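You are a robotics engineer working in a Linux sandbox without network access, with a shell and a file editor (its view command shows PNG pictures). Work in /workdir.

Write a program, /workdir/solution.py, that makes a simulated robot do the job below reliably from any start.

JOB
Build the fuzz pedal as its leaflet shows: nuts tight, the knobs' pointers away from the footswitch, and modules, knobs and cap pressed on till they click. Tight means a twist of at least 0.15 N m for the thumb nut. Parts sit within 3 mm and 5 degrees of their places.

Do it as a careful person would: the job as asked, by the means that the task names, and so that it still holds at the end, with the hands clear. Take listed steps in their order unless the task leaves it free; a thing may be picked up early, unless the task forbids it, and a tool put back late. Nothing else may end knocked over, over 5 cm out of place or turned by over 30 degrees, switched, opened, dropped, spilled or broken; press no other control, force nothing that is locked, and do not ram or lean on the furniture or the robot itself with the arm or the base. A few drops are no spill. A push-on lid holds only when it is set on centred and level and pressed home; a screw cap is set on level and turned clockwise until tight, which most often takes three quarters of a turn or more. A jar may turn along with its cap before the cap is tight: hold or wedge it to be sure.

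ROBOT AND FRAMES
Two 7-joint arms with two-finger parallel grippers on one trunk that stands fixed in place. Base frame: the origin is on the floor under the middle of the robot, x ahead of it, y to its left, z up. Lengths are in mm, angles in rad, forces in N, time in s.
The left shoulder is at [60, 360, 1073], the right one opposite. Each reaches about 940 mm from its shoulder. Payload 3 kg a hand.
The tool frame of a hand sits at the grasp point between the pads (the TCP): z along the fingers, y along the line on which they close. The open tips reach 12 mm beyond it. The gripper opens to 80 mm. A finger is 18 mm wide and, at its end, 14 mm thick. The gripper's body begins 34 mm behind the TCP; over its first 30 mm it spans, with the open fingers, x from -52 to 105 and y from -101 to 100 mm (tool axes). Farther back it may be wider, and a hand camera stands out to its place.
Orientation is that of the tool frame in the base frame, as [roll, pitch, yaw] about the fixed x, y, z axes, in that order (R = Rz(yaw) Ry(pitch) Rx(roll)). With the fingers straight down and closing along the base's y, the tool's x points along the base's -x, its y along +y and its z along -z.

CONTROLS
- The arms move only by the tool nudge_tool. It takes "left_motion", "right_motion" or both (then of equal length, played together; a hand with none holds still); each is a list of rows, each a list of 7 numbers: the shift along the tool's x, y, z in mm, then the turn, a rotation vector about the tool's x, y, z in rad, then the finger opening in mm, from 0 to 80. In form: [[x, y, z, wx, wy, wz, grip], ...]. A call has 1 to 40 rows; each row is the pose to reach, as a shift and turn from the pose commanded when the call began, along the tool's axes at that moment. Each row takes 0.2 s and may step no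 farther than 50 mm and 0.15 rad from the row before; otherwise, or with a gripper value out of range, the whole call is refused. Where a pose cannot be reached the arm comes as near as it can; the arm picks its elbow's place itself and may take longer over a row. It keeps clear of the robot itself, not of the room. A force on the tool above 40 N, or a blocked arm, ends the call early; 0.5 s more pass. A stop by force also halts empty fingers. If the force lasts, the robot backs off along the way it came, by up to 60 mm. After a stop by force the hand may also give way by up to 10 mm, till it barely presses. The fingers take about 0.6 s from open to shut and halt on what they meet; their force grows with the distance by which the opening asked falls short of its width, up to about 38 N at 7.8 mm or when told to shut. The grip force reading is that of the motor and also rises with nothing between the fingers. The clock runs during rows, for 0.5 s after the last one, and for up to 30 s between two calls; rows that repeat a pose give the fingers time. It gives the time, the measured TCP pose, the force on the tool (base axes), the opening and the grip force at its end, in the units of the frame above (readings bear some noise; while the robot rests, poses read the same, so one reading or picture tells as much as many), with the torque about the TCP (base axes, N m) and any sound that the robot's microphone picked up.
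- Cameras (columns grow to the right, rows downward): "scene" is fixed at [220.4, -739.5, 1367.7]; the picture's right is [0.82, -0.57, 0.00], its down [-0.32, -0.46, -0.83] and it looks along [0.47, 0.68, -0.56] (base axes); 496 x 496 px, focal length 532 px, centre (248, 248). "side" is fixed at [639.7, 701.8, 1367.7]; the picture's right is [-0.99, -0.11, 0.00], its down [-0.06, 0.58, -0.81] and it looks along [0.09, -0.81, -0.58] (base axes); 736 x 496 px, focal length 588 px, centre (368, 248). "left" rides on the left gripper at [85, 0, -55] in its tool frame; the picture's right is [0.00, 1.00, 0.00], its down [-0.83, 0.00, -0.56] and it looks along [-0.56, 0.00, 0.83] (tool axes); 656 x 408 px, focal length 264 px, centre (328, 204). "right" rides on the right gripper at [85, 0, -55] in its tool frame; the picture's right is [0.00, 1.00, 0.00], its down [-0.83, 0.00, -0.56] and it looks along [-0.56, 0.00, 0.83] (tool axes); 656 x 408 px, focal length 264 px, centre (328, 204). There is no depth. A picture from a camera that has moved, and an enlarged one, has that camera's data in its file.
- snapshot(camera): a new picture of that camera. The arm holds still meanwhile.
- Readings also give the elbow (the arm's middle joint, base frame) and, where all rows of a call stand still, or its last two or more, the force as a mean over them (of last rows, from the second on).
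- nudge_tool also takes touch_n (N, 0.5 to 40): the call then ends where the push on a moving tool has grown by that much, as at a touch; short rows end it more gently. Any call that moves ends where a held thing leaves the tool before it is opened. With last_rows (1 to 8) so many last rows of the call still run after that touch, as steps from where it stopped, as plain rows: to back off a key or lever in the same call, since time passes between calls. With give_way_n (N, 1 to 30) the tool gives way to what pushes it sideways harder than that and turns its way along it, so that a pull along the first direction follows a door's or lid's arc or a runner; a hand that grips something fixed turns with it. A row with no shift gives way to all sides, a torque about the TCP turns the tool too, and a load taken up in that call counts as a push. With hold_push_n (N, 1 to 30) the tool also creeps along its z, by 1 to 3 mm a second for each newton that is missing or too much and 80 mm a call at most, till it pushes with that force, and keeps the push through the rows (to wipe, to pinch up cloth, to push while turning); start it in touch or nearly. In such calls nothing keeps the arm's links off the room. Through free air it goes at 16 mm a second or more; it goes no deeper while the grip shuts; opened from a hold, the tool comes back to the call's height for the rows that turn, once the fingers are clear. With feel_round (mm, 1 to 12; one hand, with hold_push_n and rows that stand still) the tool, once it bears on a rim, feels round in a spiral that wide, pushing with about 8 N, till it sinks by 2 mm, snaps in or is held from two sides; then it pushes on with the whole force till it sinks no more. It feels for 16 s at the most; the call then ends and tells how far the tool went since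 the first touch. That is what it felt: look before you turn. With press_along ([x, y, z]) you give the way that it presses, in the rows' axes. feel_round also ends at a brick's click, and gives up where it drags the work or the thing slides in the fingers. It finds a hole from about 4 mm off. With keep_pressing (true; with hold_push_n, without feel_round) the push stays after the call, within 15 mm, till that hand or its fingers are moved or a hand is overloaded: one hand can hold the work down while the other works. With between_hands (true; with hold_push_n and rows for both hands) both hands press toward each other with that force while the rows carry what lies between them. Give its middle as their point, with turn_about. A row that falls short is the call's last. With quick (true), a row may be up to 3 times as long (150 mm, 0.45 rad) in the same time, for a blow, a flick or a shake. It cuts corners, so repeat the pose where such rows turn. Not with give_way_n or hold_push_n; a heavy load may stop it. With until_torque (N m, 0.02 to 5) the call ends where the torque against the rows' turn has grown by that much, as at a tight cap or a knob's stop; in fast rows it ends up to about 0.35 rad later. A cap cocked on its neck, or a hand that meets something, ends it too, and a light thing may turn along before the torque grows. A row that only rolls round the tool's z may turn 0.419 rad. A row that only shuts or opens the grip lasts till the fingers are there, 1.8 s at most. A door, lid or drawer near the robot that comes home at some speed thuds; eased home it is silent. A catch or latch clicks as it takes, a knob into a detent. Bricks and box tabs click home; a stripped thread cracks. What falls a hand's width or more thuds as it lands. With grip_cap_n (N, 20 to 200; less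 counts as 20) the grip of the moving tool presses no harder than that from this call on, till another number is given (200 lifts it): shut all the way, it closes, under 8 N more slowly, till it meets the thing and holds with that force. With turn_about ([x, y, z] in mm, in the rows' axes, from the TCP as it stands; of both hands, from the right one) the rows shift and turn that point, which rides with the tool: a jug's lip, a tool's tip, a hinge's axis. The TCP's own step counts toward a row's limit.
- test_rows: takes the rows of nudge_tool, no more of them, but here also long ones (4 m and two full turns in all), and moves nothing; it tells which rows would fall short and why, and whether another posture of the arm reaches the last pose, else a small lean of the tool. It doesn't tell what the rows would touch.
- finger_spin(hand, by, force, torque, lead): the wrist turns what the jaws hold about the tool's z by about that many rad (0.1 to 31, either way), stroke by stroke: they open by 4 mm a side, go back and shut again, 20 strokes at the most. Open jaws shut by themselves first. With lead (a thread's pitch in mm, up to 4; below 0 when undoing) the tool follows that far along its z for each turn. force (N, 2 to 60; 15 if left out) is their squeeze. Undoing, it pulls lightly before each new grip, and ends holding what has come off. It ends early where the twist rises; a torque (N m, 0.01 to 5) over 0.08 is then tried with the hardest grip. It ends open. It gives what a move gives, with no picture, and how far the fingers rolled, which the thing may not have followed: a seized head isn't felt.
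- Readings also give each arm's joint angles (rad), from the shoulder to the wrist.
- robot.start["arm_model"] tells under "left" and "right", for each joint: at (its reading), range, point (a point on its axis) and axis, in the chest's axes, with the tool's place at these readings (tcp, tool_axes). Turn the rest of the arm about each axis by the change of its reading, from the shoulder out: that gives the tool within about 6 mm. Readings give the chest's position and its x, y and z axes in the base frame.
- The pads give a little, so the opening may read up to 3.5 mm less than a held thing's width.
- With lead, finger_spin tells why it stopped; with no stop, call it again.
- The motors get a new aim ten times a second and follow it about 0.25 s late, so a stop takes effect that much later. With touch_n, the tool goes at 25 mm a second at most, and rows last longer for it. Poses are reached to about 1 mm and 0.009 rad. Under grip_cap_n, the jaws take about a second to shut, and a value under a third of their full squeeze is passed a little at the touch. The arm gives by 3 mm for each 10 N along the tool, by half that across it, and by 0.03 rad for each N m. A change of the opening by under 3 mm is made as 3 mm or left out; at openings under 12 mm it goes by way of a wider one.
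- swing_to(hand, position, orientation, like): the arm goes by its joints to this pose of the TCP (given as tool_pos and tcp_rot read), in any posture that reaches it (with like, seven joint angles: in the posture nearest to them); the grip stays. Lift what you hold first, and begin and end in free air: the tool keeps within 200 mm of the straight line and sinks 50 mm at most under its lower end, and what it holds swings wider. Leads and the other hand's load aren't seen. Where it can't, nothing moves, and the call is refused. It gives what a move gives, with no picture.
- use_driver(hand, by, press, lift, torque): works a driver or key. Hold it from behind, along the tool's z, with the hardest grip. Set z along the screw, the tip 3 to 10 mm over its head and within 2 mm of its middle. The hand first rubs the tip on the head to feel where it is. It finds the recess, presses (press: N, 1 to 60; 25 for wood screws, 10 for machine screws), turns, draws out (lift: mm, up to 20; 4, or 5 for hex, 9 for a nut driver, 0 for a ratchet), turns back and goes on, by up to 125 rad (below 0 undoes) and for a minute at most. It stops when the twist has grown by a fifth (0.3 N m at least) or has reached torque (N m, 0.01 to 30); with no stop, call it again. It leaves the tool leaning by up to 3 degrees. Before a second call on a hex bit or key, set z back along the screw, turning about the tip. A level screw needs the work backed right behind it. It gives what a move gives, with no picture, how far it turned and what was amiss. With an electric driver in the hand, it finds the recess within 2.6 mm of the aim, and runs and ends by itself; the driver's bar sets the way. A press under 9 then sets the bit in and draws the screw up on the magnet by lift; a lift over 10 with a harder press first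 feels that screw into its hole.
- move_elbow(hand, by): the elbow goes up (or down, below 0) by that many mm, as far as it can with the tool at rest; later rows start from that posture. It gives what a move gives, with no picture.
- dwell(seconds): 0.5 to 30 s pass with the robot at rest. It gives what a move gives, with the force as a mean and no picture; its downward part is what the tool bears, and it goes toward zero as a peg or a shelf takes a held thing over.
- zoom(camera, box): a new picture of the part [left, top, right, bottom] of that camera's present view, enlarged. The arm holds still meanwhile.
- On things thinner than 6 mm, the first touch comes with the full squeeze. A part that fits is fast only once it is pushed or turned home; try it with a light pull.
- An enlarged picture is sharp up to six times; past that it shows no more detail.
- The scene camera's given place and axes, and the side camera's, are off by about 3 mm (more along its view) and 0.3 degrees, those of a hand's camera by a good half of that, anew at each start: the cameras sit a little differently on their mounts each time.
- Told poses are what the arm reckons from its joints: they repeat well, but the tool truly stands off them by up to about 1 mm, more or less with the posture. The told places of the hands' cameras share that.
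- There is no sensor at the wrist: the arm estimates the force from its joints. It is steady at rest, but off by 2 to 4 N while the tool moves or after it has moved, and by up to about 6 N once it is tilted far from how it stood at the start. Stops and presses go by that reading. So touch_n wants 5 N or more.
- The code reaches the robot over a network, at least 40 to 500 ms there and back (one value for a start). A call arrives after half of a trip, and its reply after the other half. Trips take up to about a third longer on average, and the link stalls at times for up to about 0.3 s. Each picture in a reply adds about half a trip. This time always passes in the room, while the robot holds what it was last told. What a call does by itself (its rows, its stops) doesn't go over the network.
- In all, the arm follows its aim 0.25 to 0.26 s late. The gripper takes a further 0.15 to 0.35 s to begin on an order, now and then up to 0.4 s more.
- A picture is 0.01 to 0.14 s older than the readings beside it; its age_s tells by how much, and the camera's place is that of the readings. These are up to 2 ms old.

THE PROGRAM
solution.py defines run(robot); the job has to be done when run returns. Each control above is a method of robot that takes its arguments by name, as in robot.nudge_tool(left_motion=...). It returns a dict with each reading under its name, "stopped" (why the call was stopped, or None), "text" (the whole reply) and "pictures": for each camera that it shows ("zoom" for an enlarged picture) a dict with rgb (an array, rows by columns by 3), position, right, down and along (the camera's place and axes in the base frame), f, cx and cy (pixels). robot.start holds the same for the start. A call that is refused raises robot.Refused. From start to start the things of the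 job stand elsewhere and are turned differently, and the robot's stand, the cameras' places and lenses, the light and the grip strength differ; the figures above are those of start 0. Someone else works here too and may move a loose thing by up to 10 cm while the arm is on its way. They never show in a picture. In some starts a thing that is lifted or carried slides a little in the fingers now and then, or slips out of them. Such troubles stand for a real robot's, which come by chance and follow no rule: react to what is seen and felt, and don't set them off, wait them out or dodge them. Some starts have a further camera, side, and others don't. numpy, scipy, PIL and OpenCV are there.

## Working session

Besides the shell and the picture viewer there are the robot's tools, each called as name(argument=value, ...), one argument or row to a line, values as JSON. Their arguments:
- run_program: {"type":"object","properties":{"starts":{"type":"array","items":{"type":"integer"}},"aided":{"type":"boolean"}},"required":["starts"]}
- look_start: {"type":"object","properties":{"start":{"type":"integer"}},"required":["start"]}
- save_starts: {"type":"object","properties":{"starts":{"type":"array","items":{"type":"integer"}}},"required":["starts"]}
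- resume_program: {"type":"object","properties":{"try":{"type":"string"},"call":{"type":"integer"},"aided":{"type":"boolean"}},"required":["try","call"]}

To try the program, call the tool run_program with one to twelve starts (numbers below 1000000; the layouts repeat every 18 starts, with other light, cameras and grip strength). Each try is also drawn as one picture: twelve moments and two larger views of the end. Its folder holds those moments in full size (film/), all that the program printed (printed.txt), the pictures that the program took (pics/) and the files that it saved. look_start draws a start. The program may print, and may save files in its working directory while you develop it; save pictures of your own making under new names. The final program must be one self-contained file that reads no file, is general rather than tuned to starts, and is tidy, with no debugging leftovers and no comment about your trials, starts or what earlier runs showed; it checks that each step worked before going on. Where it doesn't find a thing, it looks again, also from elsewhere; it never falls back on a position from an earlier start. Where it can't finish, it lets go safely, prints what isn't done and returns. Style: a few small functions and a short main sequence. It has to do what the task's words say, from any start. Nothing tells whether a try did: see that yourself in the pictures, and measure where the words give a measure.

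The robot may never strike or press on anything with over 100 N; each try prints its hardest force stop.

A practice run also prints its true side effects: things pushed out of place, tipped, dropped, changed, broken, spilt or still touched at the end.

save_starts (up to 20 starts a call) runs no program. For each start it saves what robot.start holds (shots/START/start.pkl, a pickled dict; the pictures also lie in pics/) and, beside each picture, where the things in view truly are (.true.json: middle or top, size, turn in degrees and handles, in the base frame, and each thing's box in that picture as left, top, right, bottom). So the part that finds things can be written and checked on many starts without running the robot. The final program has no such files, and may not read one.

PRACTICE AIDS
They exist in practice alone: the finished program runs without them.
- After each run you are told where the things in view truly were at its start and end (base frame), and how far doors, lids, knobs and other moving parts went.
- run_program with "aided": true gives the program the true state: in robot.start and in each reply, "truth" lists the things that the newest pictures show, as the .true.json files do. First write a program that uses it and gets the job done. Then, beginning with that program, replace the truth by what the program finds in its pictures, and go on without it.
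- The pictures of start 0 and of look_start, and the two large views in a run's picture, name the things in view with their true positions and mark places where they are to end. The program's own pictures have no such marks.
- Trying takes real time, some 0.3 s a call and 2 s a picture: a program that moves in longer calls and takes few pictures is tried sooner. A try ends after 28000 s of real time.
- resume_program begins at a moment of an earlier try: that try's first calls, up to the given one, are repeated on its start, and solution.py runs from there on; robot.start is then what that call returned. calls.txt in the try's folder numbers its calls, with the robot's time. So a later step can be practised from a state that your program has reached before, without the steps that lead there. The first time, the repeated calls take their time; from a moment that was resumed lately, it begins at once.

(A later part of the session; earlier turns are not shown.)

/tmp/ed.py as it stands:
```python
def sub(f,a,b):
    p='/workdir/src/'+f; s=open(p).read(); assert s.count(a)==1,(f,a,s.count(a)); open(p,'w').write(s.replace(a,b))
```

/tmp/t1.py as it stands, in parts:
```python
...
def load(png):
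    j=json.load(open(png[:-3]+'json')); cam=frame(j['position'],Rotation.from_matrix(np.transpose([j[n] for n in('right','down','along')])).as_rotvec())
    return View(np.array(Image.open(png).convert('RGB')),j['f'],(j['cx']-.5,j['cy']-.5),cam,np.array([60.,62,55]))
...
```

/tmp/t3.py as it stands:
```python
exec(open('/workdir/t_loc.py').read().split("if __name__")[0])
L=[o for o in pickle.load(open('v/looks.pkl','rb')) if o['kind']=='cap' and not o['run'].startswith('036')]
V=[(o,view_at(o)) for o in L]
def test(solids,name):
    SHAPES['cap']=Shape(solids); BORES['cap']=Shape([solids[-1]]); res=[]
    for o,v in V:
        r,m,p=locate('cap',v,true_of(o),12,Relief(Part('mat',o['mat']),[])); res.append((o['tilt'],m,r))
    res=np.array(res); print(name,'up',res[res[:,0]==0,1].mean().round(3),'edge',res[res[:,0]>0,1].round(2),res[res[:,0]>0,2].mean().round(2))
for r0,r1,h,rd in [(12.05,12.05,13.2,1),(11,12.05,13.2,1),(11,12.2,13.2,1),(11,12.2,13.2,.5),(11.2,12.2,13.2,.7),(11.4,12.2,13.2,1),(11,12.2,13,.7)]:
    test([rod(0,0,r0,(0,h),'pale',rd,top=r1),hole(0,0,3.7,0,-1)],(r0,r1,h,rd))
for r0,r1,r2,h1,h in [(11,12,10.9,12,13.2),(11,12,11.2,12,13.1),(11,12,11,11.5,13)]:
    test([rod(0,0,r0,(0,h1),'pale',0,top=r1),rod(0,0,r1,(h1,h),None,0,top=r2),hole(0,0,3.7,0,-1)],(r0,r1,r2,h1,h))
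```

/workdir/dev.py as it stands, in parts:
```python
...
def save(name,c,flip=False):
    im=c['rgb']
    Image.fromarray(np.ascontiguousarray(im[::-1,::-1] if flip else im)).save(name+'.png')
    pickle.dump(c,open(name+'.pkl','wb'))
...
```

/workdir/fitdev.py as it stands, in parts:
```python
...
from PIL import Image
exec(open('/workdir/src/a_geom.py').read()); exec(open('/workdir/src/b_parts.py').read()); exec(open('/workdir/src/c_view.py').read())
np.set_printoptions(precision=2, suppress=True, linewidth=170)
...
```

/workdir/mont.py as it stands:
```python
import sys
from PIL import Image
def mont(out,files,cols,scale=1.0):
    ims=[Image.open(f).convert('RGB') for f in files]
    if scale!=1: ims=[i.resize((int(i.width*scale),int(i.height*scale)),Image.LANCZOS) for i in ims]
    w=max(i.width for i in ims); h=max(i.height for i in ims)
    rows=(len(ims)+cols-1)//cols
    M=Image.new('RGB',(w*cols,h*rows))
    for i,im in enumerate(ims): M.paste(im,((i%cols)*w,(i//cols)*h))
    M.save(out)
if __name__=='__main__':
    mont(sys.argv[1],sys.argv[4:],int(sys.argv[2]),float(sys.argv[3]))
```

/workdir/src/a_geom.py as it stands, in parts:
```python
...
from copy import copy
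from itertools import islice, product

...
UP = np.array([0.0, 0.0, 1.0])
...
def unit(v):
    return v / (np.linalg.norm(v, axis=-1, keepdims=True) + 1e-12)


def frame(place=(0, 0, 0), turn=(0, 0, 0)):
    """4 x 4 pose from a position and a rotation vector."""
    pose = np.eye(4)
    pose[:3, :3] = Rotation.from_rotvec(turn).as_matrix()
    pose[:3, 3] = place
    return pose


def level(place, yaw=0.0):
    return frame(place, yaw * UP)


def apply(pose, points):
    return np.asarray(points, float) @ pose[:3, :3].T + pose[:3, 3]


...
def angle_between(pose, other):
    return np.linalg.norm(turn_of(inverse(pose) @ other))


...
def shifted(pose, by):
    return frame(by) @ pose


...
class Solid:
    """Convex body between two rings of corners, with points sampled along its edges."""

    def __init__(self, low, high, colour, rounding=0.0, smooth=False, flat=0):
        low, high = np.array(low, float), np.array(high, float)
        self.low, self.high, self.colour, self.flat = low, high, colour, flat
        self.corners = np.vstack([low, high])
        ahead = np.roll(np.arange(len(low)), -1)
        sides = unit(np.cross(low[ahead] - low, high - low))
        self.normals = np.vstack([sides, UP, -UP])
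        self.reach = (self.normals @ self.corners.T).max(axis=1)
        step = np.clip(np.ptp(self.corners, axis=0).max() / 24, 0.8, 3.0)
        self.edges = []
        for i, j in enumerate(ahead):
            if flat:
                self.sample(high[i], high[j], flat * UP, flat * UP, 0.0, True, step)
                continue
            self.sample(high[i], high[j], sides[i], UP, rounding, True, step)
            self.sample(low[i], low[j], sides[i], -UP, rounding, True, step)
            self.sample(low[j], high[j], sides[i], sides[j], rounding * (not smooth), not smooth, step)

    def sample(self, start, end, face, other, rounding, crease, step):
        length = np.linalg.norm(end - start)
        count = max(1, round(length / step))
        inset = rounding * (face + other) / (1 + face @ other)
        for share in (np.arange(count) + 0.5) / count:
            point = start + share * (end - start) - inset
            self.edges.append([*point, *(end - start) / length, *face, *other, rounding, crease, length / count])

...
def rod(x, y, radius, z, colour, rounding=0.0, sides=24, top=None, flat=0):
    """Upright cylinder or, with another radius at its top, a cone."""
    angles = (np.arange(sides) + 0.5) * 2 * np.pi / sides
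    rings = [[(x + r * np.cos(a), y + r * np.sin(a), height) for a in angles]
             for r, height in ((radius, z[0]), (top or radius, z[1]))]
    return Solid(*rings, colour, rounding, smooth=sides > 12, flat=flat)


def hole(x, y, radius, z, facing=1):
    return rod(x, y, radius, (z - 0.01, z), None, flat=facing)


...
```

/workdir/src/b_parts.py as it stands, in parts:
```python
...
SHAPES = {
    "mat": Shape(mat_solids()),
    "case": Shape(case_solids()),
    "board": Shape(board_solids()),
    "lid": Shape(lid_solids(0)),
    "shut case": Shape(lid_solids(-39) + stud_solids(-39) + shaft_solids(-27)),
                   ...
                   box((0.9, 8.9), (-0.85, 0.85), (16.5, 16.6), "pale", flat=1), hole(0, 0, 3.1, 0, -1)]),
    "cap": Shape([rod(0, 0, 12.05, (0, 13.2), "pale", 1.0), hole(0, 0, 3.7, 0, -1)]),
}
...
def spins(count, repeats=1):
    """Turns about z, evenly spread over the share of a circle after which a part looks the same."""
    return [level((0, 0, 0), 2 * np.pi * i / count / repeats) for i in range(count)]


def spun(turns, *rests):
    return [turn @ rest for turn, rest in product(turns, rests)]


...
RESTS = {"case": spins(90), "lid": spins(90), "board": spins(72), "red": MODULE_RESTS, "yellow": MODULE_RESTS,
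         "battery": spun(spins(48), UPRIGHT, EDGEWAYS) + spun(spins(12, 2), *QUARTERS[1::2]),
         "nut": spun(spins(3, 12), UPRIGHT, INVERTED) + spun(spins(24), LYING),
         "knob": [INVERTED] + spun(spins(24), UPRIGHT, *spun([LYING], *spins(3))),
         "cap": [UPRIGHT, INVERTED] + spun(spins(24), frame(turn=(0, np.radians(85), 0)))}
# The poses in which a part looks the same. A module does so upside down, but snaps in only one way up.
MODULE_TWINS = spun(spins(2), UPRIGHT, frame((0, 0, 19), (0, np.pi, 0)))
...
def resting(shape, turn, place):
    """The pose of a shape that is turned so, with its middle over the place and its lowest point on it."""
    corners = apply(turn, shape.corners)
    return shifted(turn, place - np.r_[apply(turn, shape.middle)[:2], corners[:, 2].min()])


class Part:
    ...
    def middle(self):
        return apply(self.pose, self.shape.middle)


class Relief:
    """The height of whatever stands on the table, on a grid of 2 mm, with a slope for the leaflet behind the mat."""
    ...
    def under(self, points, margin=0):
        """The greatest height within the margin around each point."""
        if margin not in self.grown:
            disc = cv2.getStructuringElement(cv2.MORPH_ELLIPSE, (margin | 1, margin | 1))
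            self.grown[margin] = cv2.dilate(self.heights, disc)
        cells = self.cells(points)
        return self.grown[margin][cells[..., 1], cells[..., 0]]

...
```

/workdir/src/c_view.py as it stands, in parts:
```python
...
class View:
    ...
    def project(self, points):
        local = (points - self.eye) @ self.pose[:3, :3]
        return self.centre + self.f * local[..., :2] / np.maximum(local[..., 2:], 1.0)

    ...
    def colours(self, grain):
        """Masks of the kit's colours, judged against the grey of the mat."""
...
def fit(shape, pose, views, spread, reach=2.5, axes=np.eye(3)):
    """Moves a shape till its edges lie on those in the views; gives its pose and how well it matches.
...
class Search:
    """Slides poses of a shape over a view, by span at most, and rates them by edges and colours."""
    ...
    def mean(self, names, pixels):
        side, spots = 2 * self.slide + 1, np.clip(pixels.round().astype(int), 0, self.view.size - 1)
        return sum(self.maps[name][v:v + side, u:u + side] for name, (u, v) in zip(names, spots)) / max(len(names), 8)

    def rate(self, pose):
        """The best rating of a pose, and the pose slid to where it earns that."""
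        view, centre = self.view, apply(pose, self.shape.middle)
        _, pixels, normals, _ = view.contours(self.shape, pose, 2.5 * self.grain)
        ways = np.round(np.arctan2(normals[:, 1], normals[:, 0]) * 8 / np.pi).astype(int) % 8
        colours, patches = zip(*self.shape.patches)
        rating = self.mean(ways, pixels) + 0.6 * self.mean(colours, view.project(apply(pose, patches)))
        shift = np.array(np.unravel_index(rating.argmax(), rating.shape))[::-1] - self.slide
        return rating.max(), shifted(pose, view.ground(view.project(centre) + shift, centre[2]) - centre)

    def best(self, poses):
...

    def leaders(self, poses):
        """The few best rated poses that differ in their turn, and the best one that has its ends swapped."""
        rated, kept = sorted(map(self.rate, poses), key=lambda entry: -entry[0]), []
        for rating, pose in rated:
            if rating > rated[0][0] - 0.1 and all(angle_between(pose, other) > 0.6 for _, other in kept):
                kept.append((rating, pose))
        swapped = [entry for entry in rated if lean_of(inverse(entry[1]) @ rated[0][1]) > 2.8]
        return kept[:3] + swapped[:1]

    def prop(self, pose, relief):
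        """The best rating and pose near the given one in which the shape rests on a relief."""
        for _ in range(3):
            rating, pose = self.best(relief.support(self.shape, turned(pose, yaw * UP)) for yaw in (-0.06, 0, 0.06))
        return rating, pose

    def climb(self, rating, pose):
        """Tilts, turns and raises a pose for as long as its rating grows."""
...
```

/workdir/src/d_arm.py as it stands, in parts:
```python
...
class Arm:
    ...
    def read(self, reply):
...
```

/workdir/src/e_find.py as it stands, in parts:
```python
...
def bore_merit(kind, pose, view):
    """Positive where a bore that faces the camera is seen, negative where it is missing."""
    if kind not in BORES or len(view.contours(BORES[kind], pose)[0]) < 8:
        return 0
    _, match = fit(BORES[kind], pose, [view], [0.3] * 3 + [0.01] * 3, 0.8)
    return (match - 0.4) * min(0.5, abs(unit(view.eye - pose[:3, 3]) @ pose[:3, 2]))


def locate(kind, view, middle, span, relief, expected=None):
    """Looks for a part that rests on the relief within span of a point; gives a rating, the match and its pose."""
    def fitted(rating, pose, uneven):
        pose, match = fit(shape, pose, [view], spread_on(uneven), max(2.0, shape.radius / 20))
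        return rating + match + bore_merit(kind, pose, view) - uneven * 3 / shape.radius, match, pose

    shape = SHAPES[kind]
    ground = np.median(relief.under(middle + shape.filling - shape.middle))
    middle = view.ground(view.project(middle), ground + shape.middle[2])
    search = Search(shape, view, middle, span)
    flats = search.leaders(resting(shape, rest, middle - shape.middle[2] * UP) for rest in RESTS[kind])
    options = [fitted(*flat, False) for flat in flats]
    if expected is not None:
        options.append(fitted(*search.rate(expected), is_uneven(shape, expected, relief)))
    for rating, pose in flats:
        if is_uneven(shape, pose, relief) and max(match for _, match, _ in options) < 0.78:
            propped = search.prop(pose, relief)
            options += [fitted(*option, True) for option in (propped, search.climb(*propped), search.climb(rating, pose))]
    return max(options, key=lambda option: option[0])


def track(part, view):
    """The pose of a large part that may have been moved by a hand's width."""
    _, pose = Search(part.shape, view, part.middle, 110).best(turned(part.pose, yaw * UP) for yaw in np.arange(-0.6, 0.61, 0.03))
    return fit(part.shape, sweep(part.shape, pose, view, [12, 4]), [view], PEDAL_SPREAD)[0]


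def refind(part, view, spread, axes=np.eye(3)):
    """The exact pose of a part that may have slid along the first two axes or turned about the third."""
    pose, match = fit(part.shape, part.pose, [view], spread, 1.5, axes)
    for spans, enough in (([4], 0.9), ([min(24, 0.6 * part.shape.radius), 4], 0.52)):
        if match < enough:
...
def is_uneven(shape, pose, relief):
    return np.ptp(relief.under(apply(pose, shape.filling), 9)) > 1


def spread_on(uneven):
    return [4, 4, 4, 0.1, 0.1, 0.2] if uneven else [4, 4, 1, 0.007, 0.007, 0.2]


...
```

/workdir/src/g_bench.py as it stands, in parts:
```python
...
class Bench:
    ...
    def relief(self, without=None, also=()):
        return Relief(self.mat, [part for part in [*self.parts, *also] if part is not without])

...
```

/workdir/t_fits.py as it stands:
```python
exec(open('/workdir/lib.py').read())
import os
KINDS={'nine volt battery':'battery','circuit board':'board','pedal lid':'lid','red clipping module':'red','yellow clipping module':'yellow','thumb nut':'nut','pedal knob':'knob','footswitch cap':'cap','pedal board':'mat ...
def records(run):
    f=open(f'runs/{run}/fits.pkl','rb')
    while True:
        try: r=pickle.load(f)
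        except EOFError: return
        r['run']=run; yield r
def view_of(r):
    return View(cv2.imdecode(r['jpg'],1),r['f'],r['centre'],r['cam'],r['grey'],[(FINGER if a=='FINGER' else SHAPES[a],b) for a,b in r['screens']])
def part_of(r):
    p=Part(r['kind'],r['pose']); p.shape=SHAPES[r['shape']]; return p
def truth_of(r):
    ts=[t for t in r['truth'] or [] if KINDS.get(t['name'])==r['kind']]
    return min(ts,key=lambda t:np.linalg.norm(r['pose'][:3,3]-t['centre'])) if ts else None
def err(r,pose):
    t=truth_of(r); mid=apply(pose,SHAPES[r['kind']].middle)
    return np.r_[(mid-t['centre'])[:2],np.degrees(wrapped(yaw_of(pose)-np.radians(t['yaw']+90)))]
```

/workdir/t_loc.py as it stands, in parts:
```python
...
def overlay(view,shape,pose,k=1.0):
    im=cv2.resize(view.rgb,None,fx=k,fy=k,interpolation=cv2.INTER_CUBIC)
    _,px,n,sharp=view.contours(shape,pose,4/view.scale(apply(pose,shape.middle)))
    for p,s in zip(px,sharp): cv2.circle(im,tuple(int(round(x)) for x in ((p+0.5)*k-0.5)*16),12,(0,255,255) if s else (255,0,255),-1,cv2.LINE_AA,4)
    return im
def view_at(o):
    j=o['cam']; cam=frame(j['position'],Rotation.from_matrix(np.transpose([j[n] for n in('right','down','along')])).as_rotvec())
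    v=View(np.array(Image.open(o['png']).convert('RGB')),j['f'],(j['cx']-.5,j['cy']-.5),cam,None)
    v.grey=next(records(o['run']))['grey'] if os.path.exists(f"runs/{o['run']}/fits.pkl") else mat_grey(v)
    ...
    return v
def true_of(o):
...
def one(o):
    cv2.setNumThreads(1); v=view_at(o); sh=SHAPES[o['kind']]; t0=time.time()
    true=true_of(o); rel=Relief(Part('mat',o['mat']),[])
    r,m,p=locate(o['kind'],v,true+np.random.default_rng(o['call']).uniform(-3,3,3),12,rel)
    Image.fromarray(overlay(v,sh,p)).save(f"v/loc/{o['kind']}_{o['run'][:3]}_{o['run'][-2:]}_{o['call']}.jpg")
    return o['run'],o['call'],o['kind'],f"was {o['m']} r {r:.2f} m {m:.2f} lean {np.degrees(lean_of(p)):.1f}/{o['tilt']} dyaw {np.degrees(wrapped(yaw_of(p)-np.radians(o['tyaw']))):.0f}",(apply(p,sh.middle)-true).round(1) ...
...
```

```bash
cd /workdir; cat > /tmp/e6.py <<'EOF'
exec(open('/tmp/ed.py').read())
sub('a_geom.py','''    """Convex body between two rings of corners, with points sampled along its edges."""
''','''    """Convex body between two rings of corners, with points sampled along its edges.

    A smooth body has no creases in its side and no rounding at its foot."""
''')
sub('a_geom.py','self.sample(low[i], low[j], sides[i], -UP, rounding, True, step)','self.sample(low[i], low[j], sides[i], -UP, rounding * (not smooth), True, step)')
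EOF
python /tmp/e6.py; cat > /tmp/t3b.py <<'EOF'
exec(open('/tmp/t3.py').read().split("for r0,r1,h,rd")[0])
for r0,h,rd,hr in [(12.05,13.2,1,3.7),(12.05,13.0,1,3.7),(12.0,13.0,1.3,3.7),(12.0,13.0,1.6,3.7),(12.0,13.0,1.3,3.9),(12.0,13.0,1.3,3.5)]:
    test([rod(0,0,r0,(0,h),'pale',rd),hole(0,0,hr,0,-1)],(r0,h,rd,hr))
EOF
python /tmp/t3b.py; python t_loc.py knob,cap all;  python mont.py v/a.jpg 3 0.66 v/loc/cap_044*{105,107,124,127,130,627}.jpg v/loc/knob_044*{491,494,497}.jpg
```

```text
(12.05, 13.2, 1, 3.7) up 0.735 edge [0.29 0.69 0.72 0.23 0.37 0.74 0.29 0.2 ] 1.28
(12.05, 13.0, 1, 3.7) up 0.74 edge [0.28 0.74 0.72 0.24 0.32 0.74 0.73 0.19] 1.34
(12.0, 13.0, 1.3, 3.7) up 0.738 edge [0.18 0.75 0.74 0.25 0.26 0.27 0.73 0.15] 1.24
(12.0, 13.0, 1.6, 3.7) up 0.734 edge [0.2  0.75 0.74 0.25 0.35 0.27 0.74 0.4 ] 1.29
(12.0, 13.0, 1.3, 3.9) up 0.738 edge [0.18 0.75 0.74 0.25 0.26 0.27 0.73 0.15] 1.24
(12.0, 13.0, 1.3, 3.5) up 0.738 edge [0.18 0.73 0.74 0.25 0.26 0.27 0.72 0.15] 1.22
63 mean m 0.804 dt 0.1
038_start49 396 knob was 0.8 r 1.94 m 0.82 lean 0.1/0.0 dyaw 0 [-1.4  4.4 -1.4]
038_start52 366 knob was 0.74 r 1.73 m 0.64 lean 0.1/0.0 dyaw 11 [ 0.3  0.1 -2.9]
039_start40 393 knob was 0.82 r 1.99 m 0.85 lean 0.2/0.0 dyaw 1 [-2.4  3.3 -4.6]
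039_start40 459 cap was 0.81 r 1.53 m 0.72 lean 179.7/0.0 dyaw -69 [ 1.7 -0.  -5.4]
039_start44 388 knob was 0.48 r 2.01 m 0.97 lean 31.2/28.0 dyaw -5 [ 4.  -0.9 -1.2]
039_start44 408 knob was 0.49 r 1.94 m 0.96 lean 29.5/28.0 dyaw 0 [ 3.6  1.2 -4.3]
039_start44 428 knob was 0.49 r 2.01 m 0.97 lean 31.1/28.0 dyaw -4 [ 4.2 -0.9 -1.1]
039_start44 448 knob was 0.49 r 2.04 m 0.98 lean 31.7/28.0 dyaw -0 [ 3.1 -1.  -0.1]
039_start45 485 knob was 0.93 r 2.17 m 0.92 lean 89.6/87.0 dyaw -8 [-1.1 -1.2 -1.1]
039_start45 488 knob was 0.81 r 1.68 m 0.79 lean 89.9/87.0 dyaw -8 [ 0.1  3.2 -1.8]
044_start20 105 cap was 0.67 r 1.25 m 0.60 lean 85.0/85.0 dyaw -179 [ 1.4 -1.9 -1.7]
044_start20 107 cap was 0.54 r 1.68 m 0.69 lean 85.0/85.0 dyaw 2 [ 1.6 -2.2 -1.5]
044_start20 124 cap was 0.73 r 1.79 m 0.72 lean 85.0/85.0 dyaw 2 [-0.2  1.5 -1.9]
044_start20 127 cap was 0.25 r 1.33 m 0.56 lean 85.0/85.0 dyaw -179 [-1.3 -2.5 -1.4]
044_start20 590 cap was 0.2 r 0.99 m 0.22 lean 85.0/85.0 dyaw -179 [ 1.4 -3.6 -1.4]
044_start20 627 cap was 0.24 r 1.67 m 0.74 lean 85.3/85.0 dyaw 2 [ 0.3 -2.8 -1.8]
044_start20 664 cap was 0.24 r 1.63 m 0.73 lean 85.3/85.0 dyaw 2 [ 0.5 -2.9 -1.8]
044_start26 130 cap was 0.42 r 1.21 m 0.36 lean 85.1/85.0 dyaw 92 [ 10.2 -27.4  -1.1]
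044_start26 488 knob was 0.98 r 1.97 m 1.00 lean 31.1/29.0 dyaw -3 [-0.4 -7.1 -0.5]
044_start26 491 knob was 0.71 r 1.63 m 0.81 lean 22.9/29.0 dyaw 63 [-0.9 -2.2  2.7]
044_start26 494 knob was 0.93 r 2.00 m 0.96 lean 38.1/29.0 dyaw -5 [-0.3 -4.8 -4.2]
044_start26 497 knob was 0.41 r 1.48 m 0.46 lean 0.1/29.0 dyaw 6 [ 0.5 -5.3 -3.3]
```

View /workdir/v/a.jpg

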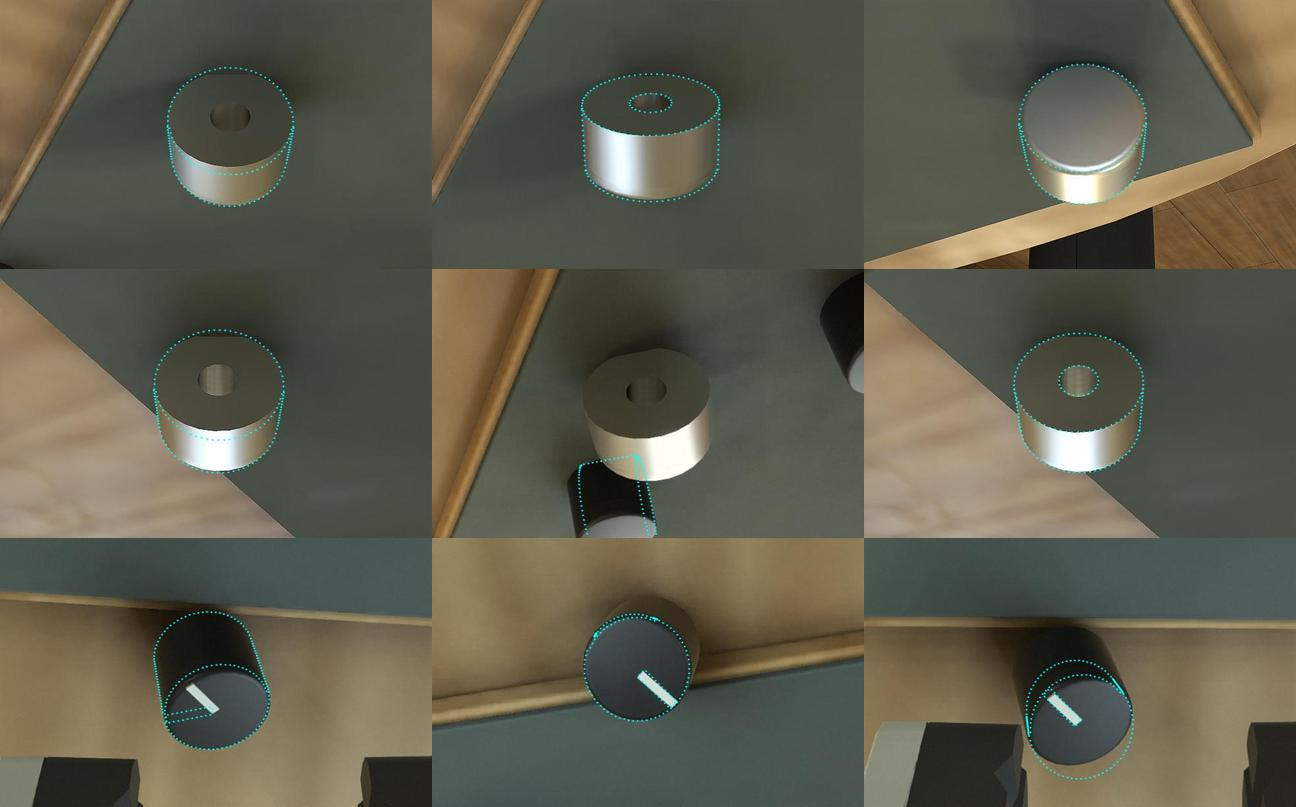

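```bash
cd /workdir; python mont.py v/a.jpg 3 0.66 v/loc/cap_039_40_459.jpg v/loc/knob_038_52_366.jpg v/loc/knob_039_40_393.jpg; cat > /tmp/t4.py <<'EOF'
exec(open('/workdir/t_loc.py').read().split("if __name__")[0])
for o in pickle.load(open('v/looks.pkl','rb')):
  if o['kind']=='cap' and o['tilt']==0:
    v=view_at(o); sh=SHAPES['cap']; out=[]
    for rest in (UPRIGHT,INVERTED):
        RESTS['cap']=[rest]; r,m,p=locate('cap',v,true_of(o),12,Relief(Part('mat',o['mat']),[])); out+=[r,m,bore_merit('cap',p,v)]
    print(o['run'],o['call'],np.round(out,2))
EOF
python /tmp/t4.py
```

```text
Traceback (most recent call last):
  File "/tmp/t4.py", line 4, in <module>
    v=view_at(o); sh=SHAPES['cap']; out=[]
  File "<string>", line 13, in view_at
  File "/workdir/src/e_find.py", line 15, in mat_grey
    return colours[np.abs(warmth - np.percentile(warmth, 35)) < 0.15].mean(axis=0)
                                   ~~~~~~~~~~~~~^^^^^^^^^^^^
IndexError: index -1 is out of bounds for axis 0 with size 0
```

View /workdir/v/a.jpg

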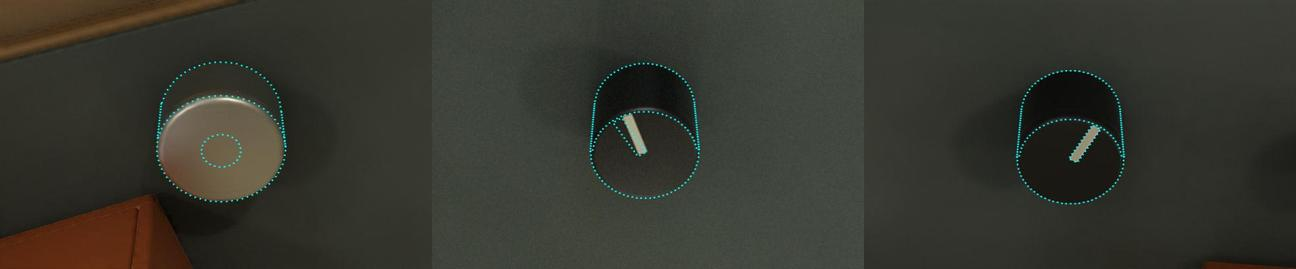

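```bash
cd /workdir; cat > /tmp/e7.py <<'EOF'
exec(open('/tmp/ed.py').read())
sub('b_parts.py','(0, 13.2), "pale", 1.0)','(0, 13), "pale", 1.0)')
sub('e_find.py','(match - 0.4) * min(0.5, abs(unit(view.eye - pose[:3, 3]) @ pose[:3, 2]))','min(match - 0.4, 0.2) * min(1.5, 3 * abs(unit(view.eye - pose[:3, 3]) @ pose[:3, 2]))')
sub('c_view.py','''    def leaders(self, poses):
        """The few best rated poses that differ in their turn, and the best one that has its ends swapped."""
        rated, kept = sorted(map(self.rate, poses), key=lambda entry: -entry[0]), []
        for rating, pose in rated:
            if rating > rated[0][0] - 0.1 and all(angle_between(pose, other) > 0.6 for _, other in kept):
                kept.append((rating, pose))
''','''    def leaders(self, poses, count):
        """The few best rated poses that differ in their turn, and the best one that has its ends swapped."""
        rated, kept = sorted(map(self.rate, poses), key=lambda entry: -entry[0]), []
        for rating, pose in takewhile(lambda entry: entry[0] > rated[0][0] - count / 30 and len(kept) < count, rated):
            if all(angle_between(pose, other) > 1.8 / count for _, other in kept):
                kept.append((rating, pose))
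''')
sub('c_view.py','return kept[:3] + swapped[:1]','return kept + swapped[:1]')
sub('a_geom.py','islice, product','islice, product, takewhile')
s=open('/workdir/src/e_find.py').read(); a=s.index('def locate('); b=s.index('def track(')
open('/workdir/src/e_find.py','w').write(s[:a]+'''def locate(kind, view, middle, span, relief, expected=None):
    """Looks for a part that rests on the relief within span of a point; gives a rating, the match and its pose.

    A small part is sought more thoroughly where it is expected in a certain pose."""
    def add(guesses, uneven):
        for rating, pose in guesses:
            pose, match = fit(shape, pose, [view], spread_on(uneven), max(2.0, shape.radius / 20))
            options.append((rating + match + bore_merit(kind, pose, view) - uneven * 3 / shape.radius, match, pose))

    def best():
        return max(options, key=lambda option: option[0])

    shape, options = SHAPES[kind], []
    thorough = expected is not None and shape.radius < 30
    ground = np.median(relief.under(middle + shape.filling - shape.middle))
    place = view.ground(view.project(middle), ground + shape.middle[2]) - shape.middle[2] * UP
    search = Search(shape, view, place + shape.middle[2] * UP, span)
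    flats = search.leaders((resting(shape, rest, place) for rest in RESTS[kind]), 8 if thorough else 3)
    add(flats, False)
    if expected is not None:
        add([search.rate(expected)], is_uneven(shape, expected, relief))
    for rating, pose in flats[:3]:
        if best()[1] < 0.78 and is_uneven(shape, pose, relief):
            propped = search.prop(pose, relief)
            add([propped, search.climb(*propped), search.climb(rating, pose)], True)
    if thorough and best()[1] < 0.85 and is_uneven(shape, best()[2], relief):
        add(search.leaders((resting(shape, turn, place) for turn in spun(LEANS, *RESTS[kind])), 8), True)
    return best()


'''+s[b:])
sub('b_parts.py','''# The poses in which a part looks the same.''','''LEANS = [frame(turn=lean * spin[:3, 0]) for lean, count in ((0.25, 6), (0.5, 12), (0.75, 12)) for spin in spins(count)]
# The poses in which a part looks the same.''')
EOF
python /tmp/e7.py; sed -i "s/if o\['kind'\]=='cap' and o\['tilt'\]==0:/if o['kind']=='cap' and o['tilt']==0 and not o['run'].startswith('036'):/" /tmp/t4.py; python /tmp/t4.py
python - <<'EOF'
s=open('/workdir/t_loc.py').read()
s=s.replace("r,m,p=locate(o['kind'],v,true+np.random.default_rng(o['call']).uniform(-3,3,3),12,rel)","g=true+np.random.default_rng(o['call']+int(os.environ.get('SEED',0))).uniform(-3,3,3); r,m,p=locate(o['kind'],v,g,12,rel,level(g-sh.middle,1))")
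open('/workdir/t_loc.py','w').write(s)
EOF
python t_loc.py knob,cap,nut all | grep -v "nut.*dyaw -\?1[78]"
```

```text
038_start50 414 [ 1.7   0.7   0.    0.95  0.59 -0.59]
038_start50 432 [ 1.82  0.78  0.    1.14  0.71 -0.59]
038_start52 466 [ 1.78  0.67  0.    1.08  0.62 -0.58]
039_start40 459 [ 1.8   0.81  0.    1.13  0.73 -0.6 ]
039_start42 390 [ 1.99  0.86  0.    1.24  0.75 -0.58]
039_start42 411 [ 1.91  0.86  0.    1.13  0.75 -0.59]
039_start42 426 [ 1.94  0.82  0.    1.18  0.71 -0.58]
039_start43 597 [ 1.8   0.67  0.    1.12  0.65 -0.59]
039_start44 483 [ 1.79  0.7   0.    1.08  0.64 -0.6 ]
039_start48 557 [ 1.73  0.67  0.    0.99  0.6  -0.6 ]
039_start53 480 [ 1.91  0.79  0.    1.16  0.68 -0.58]
043_start61 51 [ 1.78  0.69  0.    0.99  0.56 -0.6 ]
043_start61 548 [ 1.73  0.68  0.    1.15  0.65 -0.58]
104 mean m 0.821 dt 0.3
038_start49 396 knob was 0.8 r 1.94 m 0.82 lean 0.1/0.0 dyaw 0 [-1.4  4.4 -1.4]
039_start40 393 knob was 0.82 r 1.99 m 0.85 lean 0.2/0.0 dyaw 1 [-2.4  3.3 -4.6]
039_start40 459 cap was 0.81 r 1.90 m 0.80 lean 0.0/0.0 dyaw -1 [ 1.6 -0.1 -4.7]
039_start44 388 knob was 0.48 r 2.01 m 0.97 lean 31.2/28.0 dyaw -5 [ 4.  -0.9 -1.2]
039_start44 408 knob was 0.49 r 2.05 m 0.98 lean 30.8/28.0 dyaw -3 [ 3.6 -1.1 -1. ]
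039_start44 428 knob was 0.49 r 2.01 m 0.97 lean 31.1/28.0 dyaw -4 [ 4.2 -0.9 -1.1]
039_start44 448 knob was 0.49 r 2.04 m 0.98 lean 31.7/28.0 dyaw -0 [ 3.1 -1.  -0.1]
039_start45 485 knob was 0.93 r 2.17 m 0.92 lean 89.6/87.0 dyaw -8 [-1.1 -1.2 -1.1]
039_start45 488 knob was 0.81 r 1.68 m 0.93 lean 87.2/87.0 dyaw 61 [ 0.1  2.9 -1.4]
044_start20 105 cap was 0.67 r 1.27 m 0.63 lean 85.0/85.0 dyaw -179 [ 1.3 -2.  -1.7]
044_start20 107 cap was 0.54 r 1.80 m 0.74 lean 85.1/85.0 dyaw 2 [ 1.6 -2.2 -1.8]
044_start20 124 cap was 0.73 r 1.77 m 0.72 lean 85.0/85.0 dyaw 2 [ 0.1  1.4 -1.7]
044_start20 127 cap was 0.25 r 1.35 m 0.58 lean 85.0/85.0 dyaw -179 [-1.5 -2.4 -1.3]
044_start20 590 cap was 0.2 r 1.05 m 0.33 lean 85.0/85.0 dyaw 119 [-2.1 -1.3  0.8]
044_start20 627 cap was 0.24 r 1.81 m 0.74 lean 85.3/85.0 dyaw 2 [ 0.1 -2.8 -1.6]
044_start20 664 cap was 0.24 r 1.80 m 0.73 lean 85.2/85.0 dyaw 2 [ 0.3 -2.7 -1.7]
044_start26 130 cap was 0.42 r 1.20 m 0.35 lean 85.1/85.0 dyaw 93 [ 10.3 -27.5  -1.1]
044_start26 488 knob was 0.98 r 1.97 m 1.00 lean 31.1/29.0 dyaw -3 [-0.4 -7.1 -0.5]
044_start26 494 knob was 0.93 r 2.00 m 0.96 lean 38.1/29.0 dyaw -5 [-0.3 -4.8 -4.2]
```

```bash
cd /workdir; cat > /tmp/t5.py <<'EOF'
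exec(open('/workdir/t_loc.py').read().split("if __name__")[0])
ims=[]
for o in pickle.load(open('v/looks.pkl','rb')):
  if o['kind']=='cap' and o['tilt']>0:
    v=view_at(o); sh=SHAPES['cap']; g=true_of(o); g[2]=760
    S=Search(sh,v,g,12); rest=level((0,0,0),np.radians(o['tyaw']))@frame(turn=(0,np.radians(85),0))
    r,p=S.rate(resting(sh,rest,g-12*UP)); p2,m=fit(sh,p,[v],spread_on(False),2.0)
    print(o['call'],round(r,2),round(m,2),round(fit(BORES['cap'],p2,[v],[0.3]*3+[.01]*3,.8)[1],2), 'best',[round(x[0],2) for x in S.leaders([resting(sh,t,g-12*UP) for t in RESTS['cap']],8)])
    Image.fromarray(overlay(v,sh,p)).save(f'v/loc/t{len(ims)}.jpg'); ims.append(1)
EOF
python /tmp/t5.py; python mont.py v/a.jpg 4 0.5 v/loc/t[0-7].jpg
```

```text
105 0.68 0.75 0.76 best [np.float32(0.7), np.float32(0.69), np.float32(0.68), np.float32(0.66), np.float32(0.66), np.float32(0.64), np.float32(0.63), np.float32(0.63), np.float32(0.6)]
107 0.8 0.74 0.81 best [np.float32(0.79), np.float32(0.77), np.float32(0.76), np.float32(0.74), np.float32(0.72), np.float32(0.72), np.float32(0.72), np.float32(0.71), np.float32(0.72)]
124 1.0 0.72 0 best [np.float32(1.06), np.float32(1.0), np.float32(0.99), np.float32(0.99), np.float32(0.98), np.float32(0.98), np.float32(0.96), np.float32(0.96), np.float32(0.94)]
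127 0.72 0.71 0.62 best [np.float32(0.79), np.float32(0.78), np.float32(0.78), np.float32(0.75), np.float32(0.75), np.float32(0.73), np.float32(0.73), np.float32(0.73), np.float32(0.78)]
590 0.73 0.71 0.65 best [np.float32(0.78), np.float32(0.77), np.float32(0.76), np.float32(0.76), np.float32(0.73), np.float32(0.73), np.float32(0.72), np.float32(0.72), np.float32(0.77)]
627 0.76 0.74 0.73 best [np.float32(0.82), np.float32(0.79), np.float32(0.77), np.float32(0.76), np.float32(0.76), np.float32(0.74), np.float32(0.74), np.float32(0.73), np.float32(0.74)]
664 0.74 0.73 0.66 best [np.float32(0.8), np.float32(0.79), np.float32(0.77), np.float32(0.75), np.float32(0.74), np.float32(0.72), np.float32(0.72), np.float32(0.72), np.float32(0.77)]
130 0.82 0.29 0.01 best [np.float32(0.82), np.float32(0.81), np.float32(0.81), np.float32(0.78), np.float32(0.78), np.float32(0.77), np.float32(0.76), np.float32(0.74), np.float32(0.77)]
```

View /workdir/v/a.jpg

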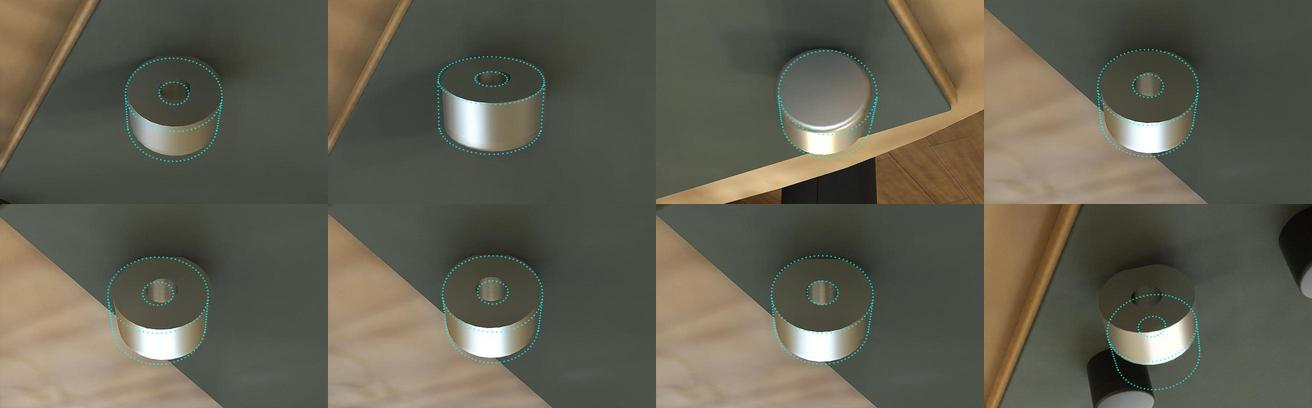

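```bash
cd /workdir; sed -i 's/8 if thorough else 3/16 if thorough else 3/' src/e_find.py; python t_loc.py knob,cap,nut all | grep -v "nut.*dyaw -\?1[78]" | grep -v "039_start44"; SEED=5 python t_loc.py knob,cap,nut,red,yellow,battery,board,lid | grep -v "039_start44"
```

```text
104 mean m 0.827 dt 0.4
038_start49 396 knob was 0.8 r 1.94 m 0.82 lean 0.1/0.0 dyaw 0 [-1.4  4.4 -1.4]
039_start40 393 knob was 0.82 r 1.99 m 0.85 lean 0.2/0.0 dyaw 1 [-2.4  3.3 -4.6]
039_start40 459 cap was 0.81 r 1.90 m 0.80 lean 0.0/0.0 dyaw -1 [ 1.6 -0.1 -4.7]
039_start45 485 knob was 0.93 r 2.17 m 0.92 lean 89.6/87.0 dyaw -8 [-1.1 -1.2 -1.1]
039_start45 488 knob was 0.81 r 1.68 m 0.93 lean 87.2/87.0 dyaw 61 [ 0.1  2.9 -1.4]
044_start20 105 cap was 0.67 r 1.27 m 0.63 lean 85.0/85.0 dyaw -179 [ 1.3 -2.  -1.7]
044_start20 107 cap was 0.54 r 1.80 m 0.74 lean 85.1/85.0 dyaw 2 [ 1.6 -2.2 -1.8]
044_start20 124 cap was 0.73 r 1.77 m 0.72 lean 85.0/85.0 dyaw 2 [ 0.1  1.4 -1.7]
044_start20 127 cap was 0.25 r 1.74 m 0.71 lean 85.3/85.0 dyaw 2 [-0.7 -2.9 -1.6]
044_start20 590 cap was 0.2 r 1.69 m 0.71 lean 85.3/85.0 dyaw 1 [-0.1 -2.8 -1.5]
044_start20 627 cap was 0.24 r 1.81 m 0.74 lean 85.3/85.0 dyaw 2 [ 0.1 -2.8 -1.6]
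044_start20 664 cap was 0.24 r 1.80 m 0.73 lean 85.2/85.0 dyaw 2 [ 0.3 -2.7 -1.7]
044_start26 130 cap was 0.42 r 1.20 m 0.35 lean 85.1/85.0 dyaw 93 [ 10.3 -27.5  -1.1]
044_start26 488 knob was 0.98 r 1.97 m 1.00 lean 31.1/29.0 dyaw -3 [-0.4 -7.1 -0.5]
044_start26 494 knob was 0.93 r 2.00 m 0.96 lean 38.1/29.0 dyaw -5 [-0.3 -4.8 -4.2]
177 mean m 0.828 dt 0.7
038_start49 396 knob was 0.8 r 1.96 m 0.82 lean 0.1/0.0 dyaw 0 [-1.4  4.4 -1.4]
038_start53 89 board was 0.23 r 1.91 m 0.82 lean 8.6/9.0 dyaw -1 [-4.1  0.6  1.4]
038_start53 107 board was 0.46 r 1.80 m 0.83 lean 8.6/9.0 dyaw -1 [-0.2  6.2  1.1]
039_start40 110 board was 0.74 r 1.86 m 0.83 lean 10.3/10.0 dyaw 0 [5.1 0.6 1.7]
039_start40 273 lid was 0.94 r 2.26 m 0.94 lean 0.2/0.0 dyaw 0 [ 1.6  0.9 -4.3]
039_start40 393 knob was 0.82 r 1.99 m 0.85 lean 0.2/0.0 dyaw 1 [-2.4  3.3 -4.6]
039_start40 459 cap was 0.81 r 1.80 m 0.81 lean 0.2/0.0 dyaw -61 [ 1.4  0.1 -4.2]
039_start43 118 board was 0.86 r 1.84 m 0.85 lean 10.1/10.0 dyaw -0 [4.9 0.7 0. ]
039_start53 105 board was 0.83 r 1.80 m 0.83 lean 8.7/9.0 dyaw -1 [-0.1  5.5  1.2]
043_start61 119 board was 0.82 r 1.81 m 0.83 lean 10.1/10.0 dyaw 0 [ 4.   0.8 -2.5]
044_start20 105 cap was 0.67 r 0.92 m 0.31 lean 85.0/85.0 dyaw -161 [ 1.9 -2.7 -1.1]
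044_start20 124 cap was 0.73 r 1.21 m 0.19 lean 85.0/85.0 dyaw 2 [-7.4  5.6 -0.2]
044_start26 130 cap was 0.42 r 1.28 m 0.50 lean 84.9/85.0 dyaw 101 [  9.5 -28.4  -0.9]
044_start26 306 lid was 0.91 r 2.30 m 0.91 lean 0.2/0.0 dyaw 0 [ 1.  -3.6  1.9]
044_start26 488 knob was 0.98 r 1.97 m 0.98 lean 30.9/29.0 dyaw -4 [-0.3 -7.2 -0.5]
044_start26 491 knob was 0.71 r 1.52 m 0.43 lean 0.2/29.0 dyaw 8 [ 0.8 -7.8 -3.6]
044_start26 494 knob was 0.93 r 1.94 m 0.92 lean 38.5/29.0 dyaw -6 [-0.1 -5.7 -3.2]
044_start26 497 knob was 0.41 r 1.40 m 0.39 lean 0.1/29.0 dyaw 7 [ 0.6 -5.2 -3.3]
```

```bash
cd /workdir; cat > /tmp/e8.py <<'EOF'
exec(open('/tmp/ed.py').read())
sub('e_find.py','''    if thorough and best()[1] < 0.85 and is_uneven(shape, best()[2], relief):
''','''    if thorough and best()[1] < (0.85 if is_uneven(shape, best()[2], relief) else 0.6):
''')
sub('c_view.py','''        rating = self.mean(ways, pixels) + 0.6 * self.mean(colours, view.project(apply(pose, patches)))
        shift = np.array(np.unravel_index(rating.argmax(), rating.shape))[::-1] - self.slide
        return rating.max(), shifted(pose, view.ground(view.project(centre) + shift, centre[2]) - centre)
''','''        edges, colours = self.mean(ways, pixels), self.mean(colours, view.project(apply(pose, patches)))
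        best = np.unravel_index((edges + 0.25 * colours).argmax(), edges.shape)
        place = view.ground(view.project(centre) + best[::-1] - self.slide, centre[2])
        return edges[best] + 0.6 * colours[best], shifted(pose, place - centre)
''')
EOF
python /tmp/e8.py; for s in 0 5 9; do SEED=$s python t_loc.py knob,cap,nut,red,yellow,battery,board,lid | grep -E "^[0-9]+ mean|044_|m 0\.[0-6]"; done
```

```text
177 mean m 0.841 dt 0.8
044_start26 130 cap was 0.42 r 1.26 m 0.52 lean 84.9/85.0 dyaw 101 [  9.4 -28.2  -0.9]
044_start26 306 lid was 0.91 r 2.30 m 0.91 lean 0.2/0.0 dyaw 0 [ 1.  -3.6  1.9]
044_start26 488 knob was 0.98 r 1.97 m 1.00 lean 31.1/29.0 dyaw -3 [-0.4 -7.1 -0.5]
044_start26 494 knob was 0.93 r 1.95 m 0.90 lean 43.4/29.0 dyaw -1 [-1.2 -5.3 -2.5]
177 mean m 0.838 dt 0.8
044_start20 105 cap was 0.67 r 1.04 m 0.51 lean 50.0/85.0 dyaw -172 [-3.1 -4.9  2.3]
044_start26 130 cap was 0.42 r 1.28 m 0.50 lean 84.9/85.0 dyaw 101 [  9.5 -28.4  -0.9]
044_start26 306 lid was 0.91 r 2.30 m 0.91 lean 0.2/0.0 dyaw 0 [ 1.  -3.6  1.9]
044_start26 488 knob was 0.98 r 1.97 m 0.98 lean 30.9/29.0 dyaw -4 [-0.3 -7.2 -0.5]
044_start26 494 knob was 0.93 r 1.94 m 0.92 lean 38.5/29.0 dyaw -6 [-0.1 -5.7 -3.2]
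177 mean m 0.842 dt 0.7
044_start20 590 cap was 0.2 r 1.29 m 0.65 lean 61.8/85.0 dyaw -168 [-3.2 -0.3  1.9]
044_start26 130 cap was 0.42 r 1.65 m 0.73 lean 85.0/85.0 dyaw -2 [ 2.6  6.2 -0.4]
044_start26 306 lid was 0.91 r 2.31 m 0.91 lean 0.2/0.0 dyaw 0 [ 1.  -3.6  1.9]
044_start26 488 knob was 0.98 r 1.98 m 0.99 lean 31.1/29.0 dyaw -4 [-0.3 -7.1 -0.5]
044_start26 494 knob was 0.93 r 1.93 m 0.90 lean 38.5/29.0 dyaw -5 [-0.1 -5.8 -3.1]
```

```bash
cd /workdir; head -5 fitdev.py | cut -c1-200; (python t_survey.py 0 1 2 3 4 5 6 7 8 > o1.txt &  python t_survey.py 9 10 11 12 13 14 15 16 17 > o2.txt; wait); cat o1.txt o2.txt | cut -c1-330 | sed -E 's/mat \[[^]]*\]//'
```

```text
import pickle, sys
from PIL import Image
exec(open('/workdir/src/a_geom.py').read()); exec(open('/workdir/src/b_parts.py').read()); exec(open('/workdir/src/c_view.py').read())
np.set_printoptions(precision=2, suppress=True, linewidth=170)
_a=np.radians(34.25)
L0  case 2.24 [1.14] lid 2.12 boar 1.82 batt 2.24 BAD(e2 dy0 lean10/0) [0.95] nut 2.21 1.86 [1.17] red 2.15 yell 2.34 [1.52] cap 1.81 [1.13] knob 2.24 1.72 1.67 [1.46] 15s
L1  case 2.21 [1.19] lid 2.20 boar 1.69 batt 2.02 [0.91] nut 2.34 2.16 [1.41] red 2.26 yell 2.36 cap 1.80 [1.55] knob 2.07 1.96 1.62 [1.33] 18s
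L2  case 2.21 [1.19] lid 2.25 boar 1.80 batt 2.04 [1.70] nut 2.60 2.39 [1.36] red 2.16 yell 2.07 BAD(e1 dy-5 lean85/90) cap 1.89 [1.20] knob 1.99 BAD(e1 dy13 lean0/0) 1.84 1.72 [1.50] 17s
L3  case 2.09 [1.22] lid 2.17 boar 1.74 batt 1.84 nut 1.88 1.75 [1.38] red 2.17 yell 2.02 cap 1.70 [1.61] knob 2.04 1.86 1.54 [1.36] 14s
L4  case 2.15 [1.25] lid 2.23 boar 1.84 batt 2.13 [1.05] nut 1.95 1.95 [1.35] red 2.32 yell 2.25 cap 1.79 [1.13] knob 1.96 1.88 1.68 [1.09] 14s
L5  case 2.19 [1.21] lid 2.25 boar 1.71 batt 2.06 nut 2.42 2.42 [1.77] red 2.28 yell 2.23 cap 1.98 [1.62] knob 2.02 1.65 1.57 [1.11] 15s
L6  case 2.18 [1.22] lid 2.21 boar 1.72 batt 2.04 [0.90] nut 2.09 1.70 BAD(e4 dy-53 lean180/0) [1.36] red 2.36 yell 2.06 cap 1.99 [1.59] knob 2.02 1.64 1.61 [1.41] 15s
L7  case 2.17 lid 2.14 [1.10] boar 1.87 batt 2.13 nut 1.64 1.62 [1.43] red 2.29 yell 2.30 cap 1.67 [1.17] knob 1.93 1.78 1.59 [1.48] 13s
L8  case 2.14 [1.18] lid 2.18 boar 1.79 batt 2.20 nut 1.71 1.69 [1.32] red 2.33 yell 2.26 cap 1.65 [1.60] knob 2.04 1.90 1.92 [1.22] 13s
L9  case 2.20 [1.22] lid 2.17 boar 1.75 batt 2.12 [0.94] nut 1.97 1.85 [1.46] red 2.32 yell 2.21 cap 1.87 [1.16] knob 1.72 1.47 1.37 BAD(e467 dy-146 lean90/0) [1.35] 19s
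L10  case 2.17 [1.14] lid 2.18 boar 1.74 batt 2.10 [1.68] nut 1.77 BAD(e6 dy-93 lean0/0) 1.30 BAD(e5 dy-25 lean180/0) [1.35] red 2.31 BAD(e7 dy179 lean90/90) yell 2.16 [1.50] cap 1.69 [1.18] knob 1.87 1.80 1.40 [1.45] 17s
L11  case 2.19 [1.37] lid 2.22 boar 1.85 batt 2.10 [1.12] nut 1.87 1.78 [1.31] red 2.28 yell 2.06 cap 1.96 [1.60] knob 1.90 1.83 1.71 [1.05] 18s
L12  case 2.19 [1.21] lid 2.25 boar 1.80 batt 2.05 [1.01] nut 2.12 1.97 [1.36] red 2.31 yell 2.28 cap 1.97 [1.12] knob 2.09 2.08 2.00 [1.16] 13s
L13  case 2.17 [1.14] lid 2.07 boar 1.84 batt 2.00 nut 1.67 1.44 BAD(e2 dy-167 lean180/0) [1.53] red 2.34 yell 2.36 cap 1.90 [1.57] knob 2.20 BAD(e6 dy14 lean0/0) 1.74 1.35 [1.55] 16s
L14  case 2.15 [1.23] lid 2.19 boar 1.83 batt 2.11 [1.01] nut 1.93 1.78 [1.29] red 2.32 yell 2.08 cap 1.97 [1.53] knob 2.07 2.01 1.58 [1.44] 16s
L15  case 2.16 [1.22] lid 2.11 boar 1.87 batt 2.08 nut 2.23 2.01 [1.53] red 2.22 yell 2.25 cap 2.00 [1.59] knob 2.03 1.95 1.78 [1.15] 18s
L16  case 2.22 [1.22] lid 2.27 boar 1.73 batt 2.02 nut 2.26 2.19 [1.52] red 2.15 yell 2.20 cap 1.89 [1.62] knob 2.00 1.76 1.61 [1.39] 14s
L17  case 2.20 [1.17] lid 2.17 boar 1.87 batt 2.13 nut 1.88 1.60 BAD(e1 dy67 lean180/0) [1.47] red 2.17 yell 2.29 cap 1.68 [1.62] knob 1.81 1.74 1.63 [1.35] 17s
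```

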